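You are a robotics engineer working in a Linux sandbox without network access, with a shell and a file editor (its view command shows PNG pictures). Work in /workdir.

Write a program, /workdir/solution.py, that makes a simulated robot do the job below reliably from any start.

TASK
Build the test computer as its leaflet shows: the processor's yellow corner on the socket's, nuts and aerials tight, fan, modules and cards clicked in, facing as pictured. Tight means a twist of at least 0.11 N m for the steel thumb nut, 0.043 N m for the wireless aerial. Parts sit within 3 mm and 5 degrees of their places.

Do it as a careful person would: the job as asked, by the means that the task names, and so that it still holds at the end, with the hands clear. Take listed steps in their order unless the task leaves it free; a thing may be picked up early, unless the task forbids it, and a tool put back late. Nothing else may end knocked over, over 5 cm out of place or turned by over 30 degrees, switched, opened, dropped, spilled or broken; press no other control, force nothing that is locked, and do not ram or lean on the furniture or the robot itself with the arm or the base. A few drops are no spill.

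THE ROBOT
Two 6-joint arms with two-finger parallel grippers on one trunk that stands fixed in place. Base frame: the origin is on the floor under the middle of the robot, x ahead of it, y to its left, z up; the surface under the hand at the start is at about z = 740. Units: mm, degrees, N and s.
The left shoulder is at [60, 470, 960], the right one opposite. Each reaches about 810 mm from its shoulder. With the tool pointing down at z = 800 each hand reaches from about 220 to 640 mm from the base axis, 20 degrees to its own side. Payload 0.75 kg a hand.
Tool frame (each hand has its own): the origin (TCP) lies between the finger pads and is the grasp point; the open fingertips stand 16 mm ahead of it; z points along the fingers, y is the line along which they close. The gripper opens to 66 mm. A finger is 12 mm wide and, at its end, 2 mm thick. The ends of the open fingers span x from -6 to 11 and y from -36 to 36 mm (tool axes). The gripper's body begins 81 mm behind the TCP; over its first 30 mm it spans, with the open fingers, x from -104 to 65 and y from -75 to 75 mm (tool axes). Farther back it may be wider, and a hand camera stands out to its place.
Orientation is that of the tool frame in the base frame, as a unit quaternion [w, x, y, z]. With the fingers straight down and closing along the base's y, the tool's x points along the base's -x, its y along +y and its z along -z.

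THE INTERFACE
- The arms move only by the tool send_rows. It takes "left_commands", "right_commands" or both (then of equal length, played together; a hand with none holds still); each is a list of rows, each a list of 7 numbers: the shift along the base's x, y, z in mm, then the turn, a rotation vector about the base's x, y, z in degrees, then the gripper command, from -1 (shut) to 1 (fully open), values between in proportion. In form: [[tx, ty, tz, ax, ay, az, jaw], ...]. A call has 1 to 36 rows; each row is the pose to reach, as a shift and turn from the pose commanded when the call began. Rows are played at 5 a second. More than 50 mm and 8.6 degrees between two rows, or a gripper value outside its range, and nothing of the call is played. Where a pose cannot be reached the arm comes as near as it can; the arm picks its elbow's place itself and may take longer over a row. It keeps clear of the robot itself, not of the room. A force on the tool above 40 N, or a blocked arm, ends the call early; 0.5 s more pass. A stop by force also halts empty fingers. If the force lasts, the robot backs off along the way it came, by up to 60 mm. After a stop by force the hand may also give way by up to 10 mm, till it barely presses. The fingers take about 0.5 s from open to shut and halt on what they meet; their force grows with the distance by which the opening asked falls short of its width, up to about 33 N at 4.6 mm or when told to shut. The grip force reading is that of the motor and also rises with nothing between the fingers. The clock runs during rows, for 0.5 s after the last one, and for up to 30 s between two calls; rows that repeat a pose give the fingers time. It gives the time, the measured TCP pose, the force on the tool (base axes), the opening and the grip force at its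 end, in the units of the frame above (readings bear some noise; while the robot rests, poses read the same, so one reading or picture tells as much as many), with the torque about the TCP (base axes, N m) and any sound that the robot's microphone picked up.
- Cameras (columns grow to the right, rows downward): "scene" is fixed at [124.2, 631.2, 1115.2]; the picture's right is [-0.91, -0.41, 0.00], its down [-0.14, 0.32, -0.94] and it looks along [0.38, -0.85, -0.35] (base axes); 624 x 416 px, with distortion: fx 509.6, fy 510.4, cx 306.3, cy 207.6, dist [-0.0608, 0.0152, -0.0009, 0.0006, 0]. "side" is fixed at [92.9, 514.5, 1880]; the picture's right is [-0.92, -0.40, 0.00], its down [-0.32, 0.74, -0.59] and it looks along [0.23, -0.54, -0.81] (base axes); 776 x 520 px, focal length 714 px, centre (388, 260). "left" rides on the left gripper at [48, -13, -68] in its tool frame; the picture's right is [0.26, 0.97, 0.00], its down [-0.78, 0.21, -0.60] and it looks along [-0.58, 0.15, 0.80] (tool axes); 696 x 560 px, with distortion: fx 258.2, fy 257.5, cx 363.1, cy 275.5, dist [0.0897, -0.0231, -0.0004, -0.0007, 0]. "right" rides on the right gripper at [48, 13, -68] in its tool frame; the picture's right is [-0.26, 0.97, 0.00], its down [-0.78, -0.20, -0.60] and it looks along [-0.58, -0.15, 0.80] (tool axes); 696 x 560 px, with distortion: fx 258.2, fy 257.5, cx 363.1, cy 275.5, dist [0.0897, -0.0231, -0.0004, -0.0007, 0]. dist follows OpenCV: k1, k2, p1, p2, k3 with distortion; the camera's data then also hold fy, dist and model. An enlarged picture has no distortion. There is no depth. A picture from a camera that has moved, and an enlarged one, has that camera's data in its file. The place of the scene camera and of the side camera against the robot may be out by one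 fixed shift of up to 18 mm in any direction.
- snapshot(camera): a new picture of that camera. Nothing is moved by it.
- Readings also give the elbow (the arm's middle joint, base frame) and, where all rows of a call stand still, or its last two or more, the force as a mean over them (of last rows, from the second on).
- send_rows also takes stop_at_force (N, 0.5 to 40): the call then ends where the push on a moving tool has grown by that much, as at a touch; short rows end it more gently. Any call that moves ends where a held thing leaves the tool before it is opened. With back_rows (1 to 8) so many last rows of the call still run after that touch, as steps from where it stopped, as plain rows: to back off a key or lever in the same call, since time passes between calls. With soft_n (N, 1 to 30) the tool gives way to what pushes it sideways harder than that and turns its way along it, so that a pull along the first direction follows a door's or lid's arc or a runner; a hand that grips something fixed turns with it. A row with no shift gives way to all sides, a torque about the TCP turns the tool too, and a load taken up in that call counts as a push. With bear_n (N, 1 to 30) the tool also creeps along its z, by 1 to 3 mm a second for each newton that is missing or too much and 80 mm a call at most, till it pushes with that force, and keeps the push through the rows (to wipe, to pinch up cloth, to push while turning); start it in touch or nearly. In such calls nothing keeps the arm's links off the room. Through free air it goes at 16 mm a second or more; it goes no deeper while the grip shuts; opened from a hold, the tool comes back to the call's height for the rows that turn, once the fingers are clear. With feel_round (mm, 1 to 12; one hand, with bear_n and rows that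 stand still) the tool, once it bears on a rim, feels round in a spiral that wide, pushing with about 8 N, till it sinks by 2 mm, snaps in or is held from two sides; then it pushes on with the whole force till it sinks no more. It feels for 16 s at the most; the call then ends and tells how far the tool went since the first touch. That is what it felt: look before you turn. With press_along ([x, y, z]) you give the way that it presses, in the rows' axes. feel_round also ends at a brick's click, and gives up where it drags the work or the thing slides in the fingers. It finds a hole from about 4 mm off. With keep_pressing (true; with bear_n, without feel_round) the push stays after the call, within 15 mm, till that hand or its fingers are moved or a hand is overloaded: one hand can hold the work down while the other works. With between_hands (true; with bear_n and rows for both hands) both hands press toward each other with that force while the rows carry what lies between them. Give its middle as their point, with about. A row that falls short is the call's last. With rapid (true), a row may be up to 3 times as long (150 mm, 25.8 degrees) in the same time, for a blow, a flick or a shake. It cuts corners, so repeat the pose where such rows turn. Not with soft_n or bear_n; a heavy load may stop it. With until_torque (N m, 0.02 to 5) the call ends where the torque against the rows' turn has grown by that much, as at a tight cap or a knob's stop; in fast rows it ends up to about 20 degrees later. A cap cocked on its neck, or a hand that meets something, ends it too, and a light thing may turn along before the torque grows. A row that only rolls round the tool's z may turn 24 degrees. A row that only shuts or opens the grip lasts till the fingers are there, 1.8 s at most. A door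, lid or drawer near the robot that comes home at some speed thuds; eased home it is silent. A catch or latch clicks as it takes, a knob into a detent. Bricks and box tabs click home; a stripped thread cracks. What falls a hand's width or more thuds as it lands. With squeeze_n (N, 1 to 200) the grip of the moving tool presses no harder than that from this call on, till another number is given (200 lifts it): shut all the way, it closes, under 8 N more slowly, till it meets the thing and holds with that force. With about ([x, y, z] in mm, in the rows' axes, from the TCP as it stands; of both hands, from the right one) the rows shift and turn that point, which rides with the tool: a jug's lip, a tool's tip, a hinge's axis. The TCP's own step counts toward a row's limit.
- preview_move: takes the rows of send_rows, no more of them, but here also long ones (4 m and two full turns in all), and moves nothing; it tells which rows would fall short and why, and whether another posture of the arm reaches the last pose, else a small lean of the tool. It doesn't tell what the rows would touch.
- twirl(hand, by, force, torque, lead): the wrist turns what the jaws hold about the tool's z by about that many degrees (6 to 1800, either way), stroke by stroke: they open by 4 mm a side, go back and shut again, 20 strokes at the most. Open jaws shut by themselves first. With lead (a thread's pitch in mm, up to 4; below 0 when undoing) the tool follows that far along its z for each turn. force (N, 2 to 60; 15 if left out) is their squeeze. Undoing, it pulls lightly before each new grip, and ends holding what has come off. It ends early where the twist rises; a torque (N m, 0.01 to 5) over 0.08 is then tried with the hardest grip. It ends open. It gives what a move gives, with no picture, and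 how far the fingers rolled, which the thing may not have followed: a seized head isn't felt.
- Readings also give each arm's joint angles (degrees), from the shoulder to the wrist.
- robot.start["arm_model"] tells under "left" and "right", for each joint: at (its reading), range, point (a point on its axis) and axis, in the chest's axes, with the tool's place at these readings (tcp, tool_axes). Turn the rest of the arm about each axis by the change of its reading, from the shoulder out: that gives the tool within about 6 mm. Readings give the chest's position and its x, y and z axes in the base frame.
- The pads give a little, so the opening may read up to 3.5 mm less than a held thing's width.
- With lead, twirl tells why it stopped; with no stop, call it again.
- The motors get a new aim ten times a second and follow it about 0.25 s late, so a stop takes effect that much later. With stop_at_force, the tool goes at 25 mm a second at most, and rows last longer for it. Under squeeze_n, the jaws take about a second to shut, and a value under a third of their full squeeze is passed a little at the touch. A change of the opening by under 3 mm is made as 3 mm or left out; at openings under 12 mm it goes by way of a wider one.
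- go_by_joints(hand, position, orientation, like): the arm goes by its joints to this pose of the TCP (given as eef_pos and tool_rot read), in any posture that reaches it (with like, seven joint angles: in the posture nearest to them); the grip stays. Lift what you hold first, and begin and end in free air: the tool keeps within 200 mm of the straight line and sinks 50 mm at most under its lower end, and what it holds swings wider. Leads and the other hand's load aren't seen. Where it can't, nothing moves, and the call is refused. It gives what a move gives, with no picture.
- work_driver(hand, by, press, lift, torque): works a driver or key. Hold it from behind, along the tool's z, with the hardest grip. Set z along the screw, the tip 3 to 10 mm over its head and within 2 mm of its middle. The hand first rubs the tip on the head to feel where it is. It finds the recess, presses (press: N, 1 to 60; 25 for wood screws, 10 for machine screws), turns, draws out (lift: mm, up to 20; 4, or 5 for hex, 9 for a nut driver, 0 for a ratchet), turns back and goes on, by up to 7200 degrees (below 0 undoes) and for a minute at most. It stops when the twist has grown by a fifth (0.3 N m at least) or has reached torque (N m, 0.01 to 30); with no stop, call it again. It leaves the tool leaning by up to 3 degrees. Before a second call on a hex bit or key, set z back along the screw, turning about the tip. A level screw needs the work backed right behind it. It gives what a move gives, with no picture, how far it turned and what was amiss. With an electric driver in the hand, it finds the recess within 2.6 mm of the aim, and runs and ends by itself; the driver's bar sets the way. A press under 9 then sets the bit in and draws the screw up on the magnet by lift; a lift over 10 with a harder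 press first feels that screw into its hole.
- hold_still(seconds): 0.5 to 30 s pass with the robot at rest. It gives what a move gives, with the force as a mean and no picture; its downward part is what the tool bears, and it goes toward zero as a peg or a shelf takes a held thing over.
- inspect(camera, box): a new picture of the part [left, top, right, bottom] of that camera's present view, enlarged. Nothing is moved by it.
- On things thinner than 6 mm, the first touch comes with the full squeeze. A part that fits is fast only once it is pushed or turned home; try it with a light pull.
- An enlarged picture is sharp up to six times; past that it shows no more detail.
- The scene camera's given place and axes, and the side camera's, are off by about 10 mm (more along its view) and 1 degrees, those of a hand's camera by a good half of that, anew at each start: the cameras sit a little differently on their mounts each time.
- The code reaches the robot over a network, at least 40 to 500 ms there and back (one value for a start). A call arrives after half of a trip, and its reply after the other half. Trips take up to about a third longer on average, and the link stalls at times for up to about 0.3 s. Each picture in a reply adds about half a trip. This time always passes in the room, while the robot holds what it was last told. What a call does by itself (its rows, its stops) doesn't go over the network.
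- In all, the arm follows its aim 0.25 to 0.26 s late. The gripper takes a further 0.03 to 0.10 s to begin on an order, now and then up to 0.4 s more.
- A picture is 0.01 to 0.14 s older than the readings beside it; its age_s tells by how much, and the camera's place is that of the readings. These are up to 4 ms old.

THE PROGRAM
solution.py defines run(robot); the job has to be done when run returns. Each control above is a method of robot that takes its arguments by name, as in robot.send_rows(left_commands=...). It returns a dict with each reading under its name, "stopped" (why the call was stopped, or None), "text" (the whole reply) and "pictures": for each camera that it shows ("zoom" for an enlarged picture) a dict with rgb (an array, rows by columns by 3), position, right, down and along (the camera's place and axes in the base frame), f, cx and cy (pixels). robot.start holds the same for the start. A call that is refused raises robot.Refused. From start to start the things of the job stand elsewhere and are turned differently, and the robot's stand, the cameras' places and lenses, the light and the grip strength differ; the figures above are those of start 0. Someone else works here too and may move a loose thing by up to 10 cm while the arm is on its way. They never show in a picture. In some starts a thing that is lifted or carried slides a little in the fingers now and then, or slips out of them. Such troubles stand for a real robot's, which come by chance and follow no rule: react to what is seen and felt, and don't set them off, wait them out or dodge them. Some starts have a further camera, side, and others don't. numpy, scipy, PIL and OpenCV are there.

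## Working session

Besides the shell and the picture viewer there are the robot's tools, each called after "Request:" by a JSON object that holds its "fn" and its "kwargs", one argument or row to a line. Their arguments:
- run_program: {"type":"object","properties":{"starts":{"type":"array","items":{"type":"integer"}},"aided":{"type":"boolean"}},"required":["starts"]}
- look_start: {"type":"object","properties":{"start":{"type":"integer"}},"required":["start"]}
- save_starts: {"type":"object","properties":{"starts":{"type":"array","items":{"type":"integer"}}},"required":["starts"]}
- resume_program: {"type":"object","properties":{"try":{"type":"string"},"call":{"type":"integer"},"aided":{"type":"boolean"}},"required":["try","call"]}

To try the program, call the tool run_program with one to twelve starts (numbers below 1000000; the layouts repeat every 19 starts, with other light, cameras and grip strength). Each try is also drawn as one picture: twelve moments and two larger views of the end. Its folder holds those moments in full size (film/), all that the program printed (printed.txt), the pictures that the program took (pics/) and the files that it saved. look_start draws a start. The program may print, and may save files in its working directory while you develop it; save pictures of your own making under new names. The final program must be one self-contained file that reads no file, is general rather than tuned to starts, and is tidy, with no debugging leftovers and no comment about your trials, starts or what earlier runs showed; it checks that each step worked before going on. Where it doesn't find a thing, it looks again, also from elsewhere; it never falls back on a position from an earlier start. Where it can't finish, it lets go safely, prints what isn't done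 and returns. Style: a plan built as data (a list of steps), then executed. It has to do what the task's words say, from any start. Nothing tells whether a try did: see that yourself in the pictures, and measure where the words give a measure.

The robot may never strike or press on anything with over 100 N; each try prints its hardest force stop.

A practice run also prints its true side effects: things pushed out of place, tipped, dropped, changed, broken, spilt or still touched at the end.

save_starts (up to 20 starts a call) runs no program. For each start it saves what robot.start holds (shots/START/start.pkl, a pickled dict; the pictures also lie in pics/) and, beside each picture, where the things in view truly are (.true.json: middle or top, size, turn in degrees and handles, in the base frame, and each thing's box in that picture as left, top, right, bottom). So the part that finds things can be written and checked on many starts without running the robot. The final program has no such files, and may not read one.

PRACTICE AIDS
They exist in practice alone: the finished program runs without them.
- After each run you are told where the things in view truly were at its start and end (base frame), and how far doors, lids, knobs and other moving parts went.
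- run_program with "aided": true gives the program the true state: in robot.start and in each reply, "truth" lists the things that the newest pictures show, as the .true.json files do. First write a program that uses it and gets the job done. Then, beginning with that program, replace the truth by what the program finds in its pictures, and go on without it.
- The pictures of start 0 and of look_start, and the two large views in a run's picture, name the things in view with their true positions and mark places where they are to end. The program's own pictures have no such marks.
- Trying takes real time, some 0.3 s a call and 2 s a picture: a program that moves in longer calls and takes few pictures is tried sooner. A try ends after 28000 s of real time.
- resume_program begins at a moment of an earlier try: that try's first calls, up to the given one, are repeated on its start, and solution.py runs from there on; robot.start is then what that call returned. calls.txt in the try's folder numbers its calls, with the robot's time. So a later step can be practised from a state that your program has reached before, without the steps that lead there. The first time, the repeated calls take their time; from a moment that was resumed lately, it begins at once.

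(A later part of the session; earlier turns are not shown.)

```bash
cd /workdir; ls; wc -l src/*
```

```text
__pycache__
armfit.py
armlib.py
bak_src_1
bak_src_2
bak_src_3
bak_src_4
build.py
ck.py
closeload.py
col.py
col2.py
data
dev.py
edit.py
exp.py
explib.py
fb2.py
fb3.py
fb4.py
fb5.py
fingfit.py
fingfit2.py
fitboard.py
fparts.py
ftray.py
hooks.py
kin.py
lagfit.py
m4.py
mapspecks.py
mparts.py
mv.py
offline.py
pics
py
remap.py
runs
sfm.py
sfm2.py
sh.py
shots
solution.py
src
start0
t.py
tclose.py
tmeasure.py
tplan.py
truths.py
tsearch.py
vis.py
      0 src/__pycache__
    104 src/a_geom.py
    156 src/b_shape.py
    144 src/c_view.py
     35 src/d_fit.py
     54 src/e_board.py
     62 src/f_parts.py
     77 src/g_hand.py
    113 src/h_sight.py
    219 src/i_search.py
    169 src/j_arm.py
    322 src/k_cell.py
    120 src/l_survey.py
    138 src/m_grips.py
    145 src/n_scene.py
    188 src/o_plan.py
    233 src/p_hold.py
    155 src/q_build.py
    124 src/r_run.py
   2558 total
```

```bash
cd /workdir; cat src/q_build.py
```

```text
from p_hold import *


# ---------------------------------------------------------------- building the parts in

STROKE_STEP = 6     # degrees a row, in turning a part down its thread


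def foot_of(part):
    """Some points at the lower end of a part, in its own frame."""
    low = part.shape.points[part.shape.points[:, 2] < 5]
    return low[pick_some(12, len(low))]


def push_home(cell, part, place):
    """Pushes a held part down harder and harder till it clicks, or stands on a rim; gives whether it clicked."""
    arm, force, heights = part.holder, 0, []
    for more in (4, 8, 12, 16, 20, 24, 28, 32, 36):
        heights.append(part.frame[2, 3] - place[2, 3])
        if "snap" in cell.heard or (force >= 16 and heights[-1] > max(heights[1] - 0.5, 3)):
            break
        tool = above(place, max(heights[-1] - 1, 0)) @ inverse(arm.in_hand)
        cell.press(arm, [tool] * 4, place[:3, 3], [(force + more) / 2, more, more, more])
        force = more
    tool = above(place, max(part.frame[2, 3] - place[2, 3], 0)) @ inverse(arm.in_hand)
    cell.press(arm, [tool] * 4, place[:3, 3], force * np.array([0.6, 0.3, 0, 0]))
    return "snap" in cell.heard


def misfit(part, place, frame):
    """How far a pose is from a place, sideways, in height and in angle."""
    step = offset(place, frame)
    angle = np.degrees(np.arccos(min(frame[2, 2], 1))) if part.kind.round else norm(step[3:])
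    return np.array([norm(step[:2]), abs(step[2]), angle])


def seen_at(cell, part, place, arms):
    """The pose near a place at which the hands' cameras see a part, and how well its edges support that."""
    views = [close_view(cell, arm, around(part, place)) for arm in arms if arm]
    return fit(part.shape, place, [view.close or view for view in views], (2.5, 1.5, 1, 0.6, 0.35),
               (place, trust(1.5, 3)), hiders(cell, part))


def check_seat(cell, part, place, arms, allowed):
    """Makes sure by the look of it that a part sits in its place."""
    frame, support = seen_at(cell, part, place, arms)
    if support < 0.3 or (misfit(part, place, frame) > allowed).any():
        part.frame = place
        locate(cell, part)
        if (misfit(part, place, part.frame) > allowed).any():
            raise Setback(f"the {part.name} does not sit in its place")
    part.frame = place


def true_place(cell, step, arms):
    """A step's place, moved with the part that it lies on."""
    for base in cell.things:
        if step.onto and base.kind is step.onto:
            step_aside = offset(base.frame, seen_at(cell, base, base.frame, arms)[0])
            return nudged(step.place, np.clip(step_aside * [1, 1, 0, 0, 0, 1], -1.3, 1.3))
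    return step.place


def set_in(cell, part, step):
    """Lines a held part up with its place, lowers it, clicks it in where that is asked, and lets go."""
    arm, foot = part.holder, foot_of(part)
    carry_over(cell, part, step.place, step.mouth + np.array([14, 20, 9]))
    watcher = vantage(cell, [cell.other(arm)], part, carry(part.frame, foot), [(arm.tool @ arm.eye)[:3, 3]], -0.5)
    goal, cell.heard = true_place(cell, step, (arm, watcher)), ""
    for attempt in range(4):
        gauge(cell, part, watcher)
        place, gap = place_for_hand(cell, part, goal)
        cell.land(arm, above(place, step.mouth + 2.5) @ inverse(arm.in_hand), DOWN, (8, 4), carry(arm.in_hand, foot),
                  (step.play, 2))
        ease_down(cell, part, place, step.catch, 1 if step.catch and not attempt else 4)
        gauge(cell, part, watcher)
        aside, height, angle = misfit(part, place, part.frame)
        if (height < step.mouth + 1 and aside < 3.5 and angle < 6 and push_home(cell, part, place)
                if step.catch else height < min(0.5 * step.mouth, 2)) or "snap" in cell.heard:
            let_go(cell, arm, gap, place)
            return check_seat(cell, part, place, (arm, watcher), (4, 3, 8) if step.catch else (2, 1.5, 3.5))
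        cell.line(arm, above(arm.tool, step.mouth + 14 - height), 5, relax=True)
    arm.hold_failed = True
    raise Setback(f"the {part.name} does not go in")


def longest_run(good):
    """Where the longest stretch of true values begins, and its length, for each row."""
    lengths = np.zeros((len(good), good.shape[1] + 1), int)
    for column in reversed(range(good.shape[1])):
        lengths[:, column] = (lengths[:, column + 1] + 1) * good[:, column]
    return lengths.argmax(1), lengths.max(1)


def best_stroke(cell, part, seat):
    """The arm, opening and tool poses, in the part's frame, that turn a round part clockwise by the most at one go."""
    grips = cell.grips[part.kind]
    grips = grips.only(grips.frames[:, 2, 2] < -0.25)
    turns = np.array([pose(rotation=rz(-angle)) for angle in range(0, 720, STROKE_STEP)])
    poses = turns @ grips.frames[:, None]
    prices = 25 * grips.flaws + 150 * (1 + grips.frames[:, 2, 2])
    options, best = [], (-np.inf, None)
    for arm in cell.arms:
        good = arm.margin(pose((0, 0, 8)) @ part.frame @ poses) > 2
        good[good] = arm.margin(seat @ poses[good]) > 2
        worths = np.minimum(STROKE_STEP * longest_run(good)[1], 290) - prices
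        options += [(worth, arm, index, good[index]) for index, worth in enumerate(worths) if good[index].any()]
    for hope, arm, index, good in sorted(options, key=lambda option: -option[0])[:150]:
        for spare, price in ((14, 0), (8, 25)) if hope > best[0] else ():
            balls = hand_balls(arm.sign, grips.widths[index] + spare)
            room = cell.room(carry_balls(seat @ poses[index, :len(turns) // 2], balls), [part]) - needed_room(balls)
            (first,), (count,) = longest_run(good[None] & np.tile(room.min(1) > 2, 2))
            count = min(count, 290 // STROKE_STEP)
            worth = STROKE_STEP * count - prices[index] - price
            if count > 3 and worth > best[0]:
                best = worth, (arm, grips.widths[index], spare, poses[index, first:first + count])
    if best[1] is None:
        raise Setback(f"there is no room to turn the {part.name}")
    return best[1]


def tighten(cell, part, step):
    """Turns a part down its thread, stroke by stroke, till two fresh grips in a row meet the twist that is asked."""
    thread, start = step.thread, step.place
    seat = above(start, -thread.travel)
    arm, width, spare, stroke = best_stroke(cell, part, seat)
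    cell.go(cell.other(arm), cell.other(arm).rest)
    cell.jaws(arm, width + spare)
    come_near(cell, arm, [backed(start @ stroke[0], back) for back in BACKS])
    turned, stops, place = 0.0, 0, start
    while stops < 2:
        if turned > 360 * (1.6 * thread.travel / thread.pitch + 1):
            raise Setback(f"the {part.name} does not get tight")
        cell.look(arm)
        tool = place @ stroke[0]
        if (np.abs(carry(inverse(tool), arm.tool[:3, 3])) > (2, 1.3, 2.5)).any():
            cell.land(arm, tool, tool[:3, 2], (14, 8, 4) if turned == 0 else (7, 3.5), [(0, 0, TIP)], (1.3, 2))
        cell.jaws(arm, 0, squeeze_n=thread.squeeze)
        if not -4.5 < arm.gap - width < 2.5:
            cell.jaws(arm, width + spare, squeeze_n=200)
            draw_back(cell, arm, part)
            raise Setback(f"the {arm.side} hand did not get hold of the {part.name}")
        try:
            cell.send(arm, [arm.read_for(place @ grip) for grip in stroke[1:]], until_torque=thread.twist)
            done, stops = len(stroke) - 1, 0
        except Stopped as stop:
            done = np.argmin([apart(place @ grip, arm.tool)[1] for grip in stroke])
            stops = (stops + 1 if done <= 4 else 1) * ("torque" in str(stop))
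        cell.jaws(arm, width + spare, squeeze_n=200)
        turned += STROKE_STEP * max(done, 1)
        place = part.frame = above(start, -min(thread.pitch * turned / 360, thread.travel))
        if stops < 2:
            cell.send(arm, [arm.read_for(place @ grip) for grip in [*stroke[done::-1], stroke[0]]], relax=True)
    draw_back(cell, arm, part)
    check_seat(cell, part, seat, (arm,), (2.5, 2, 4.5))
```

```bash
cd /workdir; cat src/p_hold.py src/r_run.py
```

```text
from o_plan import *


# ---------------------------------------------------------------- taking, passing on and letting go

DOWN = np.array([0, 0, -1.0])
PINCH = pose((3.5, 0, 12))
BACKS = (45, 30, 60, 80, 100, 18)       # from how far back a hand may come in


def above(frame, height):
    return shifted(frame, -height * DOWN)


def backed(tool, distance):
    return tool @ pose((0, 0, -distance))


def pinched(arm, in_hand):
    """The pose in the hand that is nearest to a given one and lies flat between the pads."""
    nominal = inverse(PINCH) @ inverse(arm.grip)
    step = offset(np.eye(4), inverse(PINCH) @ in_hand @ inverse(nominal))
    return PINCH @ nudged(np.eye(4), step * [1, 0, 1, 0, 1, 0]) @ nominal


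def hiders(cell, part):
    return [(thing.shape.solids, thing.frame) for thing in cell.things if thing.frame is not None and thing is not part
            and norm(thing.middle - part.middle) < thing.shape.radius + part.shape.radius + 60]


def spread_between(shape, one, other):
    """How far the corners of a shape lie apart at two poses, at the most."""
    return norm(carry(one, shape.corners) - carry(other, shape.corners), axis=1).max()


def measure(cell, part, views):
    """Fits a held part's pose in the hand to some views, that hand's first; gives how well the edges support it."""
    arm, shape, random = part.holder, part.shape, np.random.default_rng(0)
    pinch, expected = arm.tool @ PINCH, arm.tool @ pinched(arm, arm.in_hand)
    slopes = block_diag(pinch[:3, :3].T, pinch[:3, :3].T)
    slopes[:3, 3:] = pinch[:3, :3].T @ np.radians(np.cross(np.eye(3), pinch[:3, 3] - expected[:3, 3])).T
    belief = slopes.T @ trust((4, 0.3, 4), (1.5, 8, 1.5)) @ slopes
    sharp, own, others = [view.close or view for view in views], views[0].doubt, hiders(cell, part)
    for view, enlarged in zip(views, sharp):
        enlarged.doubt = 0.1 if view.arm is arm else np.hypot(own, view.doubt)
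    search = Search(sharp, [], [], (0, 0), (5, 5))

    def slid(starts, count, spreads):
        """The likeliest of many poses that lie slid between the pads from some poses."""
        slides = random.normal(size=(count, 6)) * [1, 0, 1, 0, 2, 0] * np.resize(spreads, (count, 1))
        slides = np.array([pinch @ nudged(np.eye(4), slide) for slide in slides]) @ inverse(pinch)
        frames = (slides[:, None] @ starts).reshape(-1, 4, 4)
        return frames[np.argsort(-search.edge_score(shape, frames, sharp, 100))]

    def worth(found):
        change = np.tanh(spread_between(shape, found[0], expected) / 5) * (0.02 if len(views) > 1 else 0.1)
        return found[1] * (0.15 + search.colour_score(shape, found[0][None], sharp, 900)[0]) * (1 - change)

    def best_of(starts):
        return max((fit(shape, start, sharp, (1.2, 0.8, 0.5, 0.3, 0.25), (expected, belief), others) for start in starts), key=worth)
    starts = []
    for start in slid(expected[None], 4000, (1.5, 3, 4, 7))[:150]:
        if len(starts) < 10 and all(spread_between(shape, start, other) > 3 for other in starts):
            starts.append(start)
    frame, support = best_of([expected] + [slid(start[None], 60, 0.6)[0] for start in starts])
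    sight = unit(frame[:3, 3] - views[0].camera[:3, 3])
    for _ in range(2):
        frame, support = best_of([shifted(frame, step * sight) for step in (-3, -1.5, 0, 1.5, 3)])
    arm.in_hand, part.frame = inverse(arm.tool) @ frame, frame
    return support


def around(part, frame=None):
    """Points that frame a part in a picture."""
    shape = part.shape
    return carry(part.frame if frame is None else frame, shape.middle + 1.2 * (shape.corners - shape.middle))


def gauge(cell, part, watcher=None):
    """Sees how a part lies in the hand, again if it has slid; the other hand may watch from the side."""
    check_hold(cell, part.holder)
    for _ in range(2):
        before = part.frame
        measure(cell, part, [close_view(cell, arm, around(part)) for arm in (part.holder, watcher) if arm])
        if spread_between(part.shape, before, part.frame) < 4:
            break


def check_hold(cell, arm):
    """Makes sure that a part is still between the fingers."""
    part = arm.held
    if part and not -4.5 < arm.gap - arm.width < 2.5:
        arm.held, part.holder = None, None
        part.frame = None
        raise Setback(f"the {part.name} has slipped from the {arm.side} hand")


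def come_near(cell, arm, poses):
    """Takes an arm through free air to the first of some poses that it can get to."""
    for frame in poses:
        if arm.margin(frame) > -1:
            with contextlib.suppress(NoWay):
                return cell.travel(arm, frame)
    raise NoWay(f"no free way for the {arm.side} arm")


def take(cell, arm, part, grip, width, gap):
    """Closes a hand on a part, whether that lies or is held out by the other hand."""
    cell.jaws(arm, gap)
    come_near(cell, arm, [backed(part.frame @ grip, back) for back in BACKS])
    if part.holder:
        gauge(cell, part, arm)
    view = close_view(cell, arm, around(part)).sharpest(part.middle)
    view.doubt = 0.05
    place, support = fit(part.shape, part.frame, [view], (2, 1.2, 0.7, 0.4), (part.frame, trust(1.2, 2)), hiders(cell, part))
    if support < 0.3:
        raise Setback(f"the {part.name} is not where it was")
    tool = place @ grip
    landed = cell.land(arm, tool, tool[:3, 2], (14, 8, 4), [(0, 0, TIP)], (1.3, 1.1))
    arm.grip, arm.width = grip, width
    if landed and gap > width + 9:
        cell.jaws(arm, width + 6)
    in_hand = pinched(arm, inverse(arm.tool) @ place)
    if landed:
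        cell.jaws(arm, 0)
    if not (landed and -4.5 < arm.gap - width < 4):
        cell.grips[part.kind].shun(grip)
        cell.jaws(arm, gap)
        draw_back(cell, arm, part)
        raise Setback(f"the {arm.side} hand did not get hold of the {part.name}")
    arm.held, arm.in_hand, arm.width, arm.hold_failed = part, in_hand, max(width, arm.gap), False
    part.holder = arm


def draw_back(cell, arm, part):
    """Draws an open hand back from a part, as far as it takes to be clear of it."""
    tool, balls = arm.tool_at(arm.aim), hand_balls(arm.sign, arm.gap)
    skin = carry(inverse(tool) @ part.frame, part.shape.skin)
    within = TIP - skin[np.abs(skin[:, 0]) < 30, 2].min(initial=TIP)
    for back in (max(40, within + 12), 40, 25, 15):
        way = np.array(between(tool, backed(tool, back), 5))
        if arm.margin(way[-1]) > -2 and (back == 15 or cell.room(carry_balls(way, balls), [part]).min() > 0):
            return cell.line(arm, way[-1], 8, relax=True)


def let_go(cell, arm, gap, place=None):
    """Opens a hand and draws it back; the part stays at a place, or in the other hand."""
    part, arm.held = arm.held, None
    if part.holder is arm:
        part.holder, part.frame = None, place
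    cell.jaws(arm, gap)
    draw_back(cell, arm, part)


def pick_up(cell, arm, part, grips):
    _, tools, gaps = hold_costs(cell, arm, part, part.frame, grips)
    part.frame = tools[0] @ inverse(grips.frames[0])
    take(cell, arm, part, grips.frames[0], grips.widths[0], gaps[0])
    cell.line(arm, above(arm.tool_at(arm.aim), 20), 5, relax=True)
    gauge(cell, part)


def place_for_hand(cell, part, place):
    """The one of a place's like poses that suits the hand that holds a part, and the opening to let go with there."""
    arm = part.holder
    grips = cell.grips[part.kind].with_taken(inverse(arm.in_hand), arm.width).only([-1])
    costs, tools, gaps = hold_costs(cell, arm, part, place, grips)
    if not np.isfinite(costs[0]):
        raise Setback(f"the {part.name} has shifted in the {arm.side} hand")
    return tools[0] @ arm.in_hand, gaps[0]


def carry_over(cell, part, place, heights):
    """Brings a held part over a place."""
    arm, place = part.holder, place_for_hand(cell, part, place)[0]
    come_near(cell, arm, [above(place, height) @ inverse(arm.in_hand) for height in heights])
    check_hold(cell, arm)


def ease_down(cell, part, place, low, patience):
    """Lowers a held part to a height over a place, and stirs it where it sticks; gives the height that it gets to."""
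    arm, stuck = part.holder, 0
    grip, height = inverse(arm.in_hand), part.frame[2, 3] - place[2, 3]
    while height > low + 0.7 and stuck <= patience:
        if stuck < 2:
            lower = above(place, max(height - 3.5, low - 0.5)) @ grip
            cell.press(arm, [lower] * 3, place[:3, 3], 2 * stuck)
        else:
            angles, radius = np.arange(1, 17) * np.pi / 4, 0.8 * (stuck - 1)
            stirs = np.c_[np.cos(angles), np.sin(angles), np.zeros((16, 3)), np.sin(1.5 * angles) * 40 / (30 + part.shape.radius)]
            frames = [nudged(above(place, height - 1), radius * stir) @ grip for stir in (*stirs, *np.zeros((2, 6)))]
            cell.press(arm, frames, place[:3, 3], 2.5)
        before, height = height, part.frame[2, 3] - place[2, 3]
        stuck = stuck + 1 if height > before - 0.7 else 0
    return height


def put_down(cell, part, place):
    arm = part.holder
    carry_over(cell, part, place, (20, 15, 30))
    gauge(cell, part)
    place, gap = place_for_hand(cell, part, place)
    cell.close_in(arm, above(place, 2) @ inverse(arm.in_hand), DOWN, (10, 5))
    ease_down(cell, part, place, -5, 1)
    let_go(cell, arm, gap, place)


def hand_over(cell, part, grip, width, place):
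    giver, taker = part.holder, cell.other(part.holder)
    cell.travel(giver, place @ inverse(giver.in_hand))
    check_hold(cell, giver)
    take(cell, taker, part, grip, width, min(width + 10, OPEN))
    let_go(cell, giver, min(giver.width + 10, OPEN))
    gauge(cell, part)


def bring(cell, part, goal, pushed=False):
    """Takes a part from grip to grip till it is held by one that suits a goal; without a goal, sets it aside."""
    for _ in range(12):
        if not part.holder:
            locate(cell, part)
        arm, grips, action, target = Transfer(cell, part, goal, pushed).solve()
        if not part.holder:
            pick_up(cell, arm, part, grips)
        elif action == "hand over":
            hand_over(cell, part, *target)
        elif action == "put down":
            put_down(cell, part, target)
            if goal is None:
                return
        else:
            return
    raise Setback(f"the {part.name} does not get into a fitting grip")
from q_build import *


# ---------------------------------------------------------------- the job

class Thread(typing.NamedTuple):
    travel: float       # how far the part goes down its thread
    pitch: float
    squeeze: float      # the grip, which slips before the thread can strip
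    twist: float        # the torque at which a stroke ends


class Step(typing.NamedTuple):
    title: str
    kind: Kind
    place: np.ndarray   # where the part comes to sit; one with a thread, before it is turned
    mouth: float        # how far above that it enters
    play: float         # by how much it may miss sideways there
    catch: float = 0.0  # how far above its place it meets a catch that it has to be pushed past
    thread: Thread = None
    onto: Kind = None   # the part that it lies on


def card_step(title, kind, slot):
    x, y, length, width = SLOTS[slot]
    return Step(title, kind, pose((x, y, SLOT_TOP - TAB), rz(0 if length > width else -90)), TAB, 0.9, catch=4.5)


PLAN = [
    Step("processor into its socket", PROCESSOR, pose((*SOCKET, 33.6)), 3, 0.7),
    Step("heat sink onto the studs", SINK, pose((*SOCKET, 39.6)), 15, 0.9),
    *[Step(f"{which} thumb nut tight", NUT, pose((*stud, 47)), 8.4, 0.7, thread=Thread(4.9, 0.8, 200, 0.13))
      for which, stud in zip(("near", "far"), STUDS)],
    Step("fan clicked onto the heat sink", FAN, pose((*SOCKET, 62.8)), 6.5, 0.6, catch=2, onto=SINK),
    card_step("left memory stick clicked in", MEMORY, "left memory"),
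    card_step("right memory stick clicked in", MEMORY, "right memory"),
    card_step("orange module clicked in", ORANGE, "orange"),
    card_step("yellow module clicked in", YELLOW, "yellow"),
    card_step("graphics card clicked in", GRAPHICS, "graphics"),
    card_step("sound card clicked in", SOUND, "sound"),
    *[Step(f"{which} aerial tight", AERIAL, pose((*post, 44)), 6.2, 0.8, thread=Thread(1.8, 0.6, 26, 0.06))
      for which, post in zip(("far", "near"), POSTS[::-1])],
]


def covers(part, other):
    """Whether another part lies on a part or over it."""
    lifted = np.vstack([carry(above(part.frame, height), part.shape.skin[::3]) for height in (6, 12, 20)])
    return depth_in(other.shape.solids, carry(inverse(other.frame), lifted)).min() < -1


def choose_part(cell, step):
    """The part for a step: one that is in hand, else the nearest of its kind that lies free."""
    loose = [thing for thing in cell.things if thing.kind and not thing.fitted]

    def trouble(part):
        if part.frame is None:
            return 2000
        covered = any(other is not part and other.frame is not None and covers(part, other) for other in loose)
        return norm(part.middle - step.place[:3, 3]) + 1000 * covered - 5000 * bool(part.holder)
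    return min((part for part in loose if part.kind is step.kind), key=trouble)


def clear_round(cell, part, place, reach):
    """Sets aside the loose parts that lie on a part, or within some reach of it or of its place."""
    for other in cell.things:
        if other.kind and other is not part and not other.fitted and other.frame is not None and part.frame is not None:
            balls = carry_balls(np.array([part.frame, place]), part.shape.balls)
            if covers(part, other) or ball_gap(balls, carry_balls(other.frame, other.shape.balls)).min() + 9 < reach:
                empty_hands(cell)
                bring(cell, other, None)


def empty_hands(cell):
    for arm in cell.arms:
        if arm.held:
            bring(cell, arm.held, None)


def carry_out(cell, step):
    """Does a step, and goes at it anew after each setback."""
    part, reach = None, -99
    for _ in range(10):
        try:
            for arm in cell.arms:
                check_hold(cell, arm)
            if not (part and part.fitted):
                part = choose_part(cell, step)
                if not part.holder:
                    empty_hands(cell)
                clear_round(cell, part, step.place, reach)
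                bring(cell, part, step.place, step.catch > 0)
                set_in(cell, part, step)
                part.fitted = True
            if step.thread:
                tighten(cell, part, step)
            return
        except (Setback, ValueError) as setback:
            print(f"{step.title}: {setback}")
            if isinstance(setback, NoRoom):
                reach = max(reach, 0) + 25
    raise Setback("a step has failed too often")


def withdraw(cell):
    """Puts down what the hands still hold and takes them away from the work."""
    for arm in cell.arms * 2:
        with contextlib.suppress(Setback):
            if arm.held:
                bring(cell, arm.held, None)
            cell.go(arm, arm.rest)


def run(robot):
    cell, done = Cell(robot), 0
    cell.grips = all_grips()
    try:
        take_stock(cell)
        for step in PLAN:
            carry_out(cell, step)
            done += 1
    except Setback as setback:
        print(f"Not done, as {setback}: " + ", ".join(step.title for step in PLAN[done:]))
    withdraw(cell)
```

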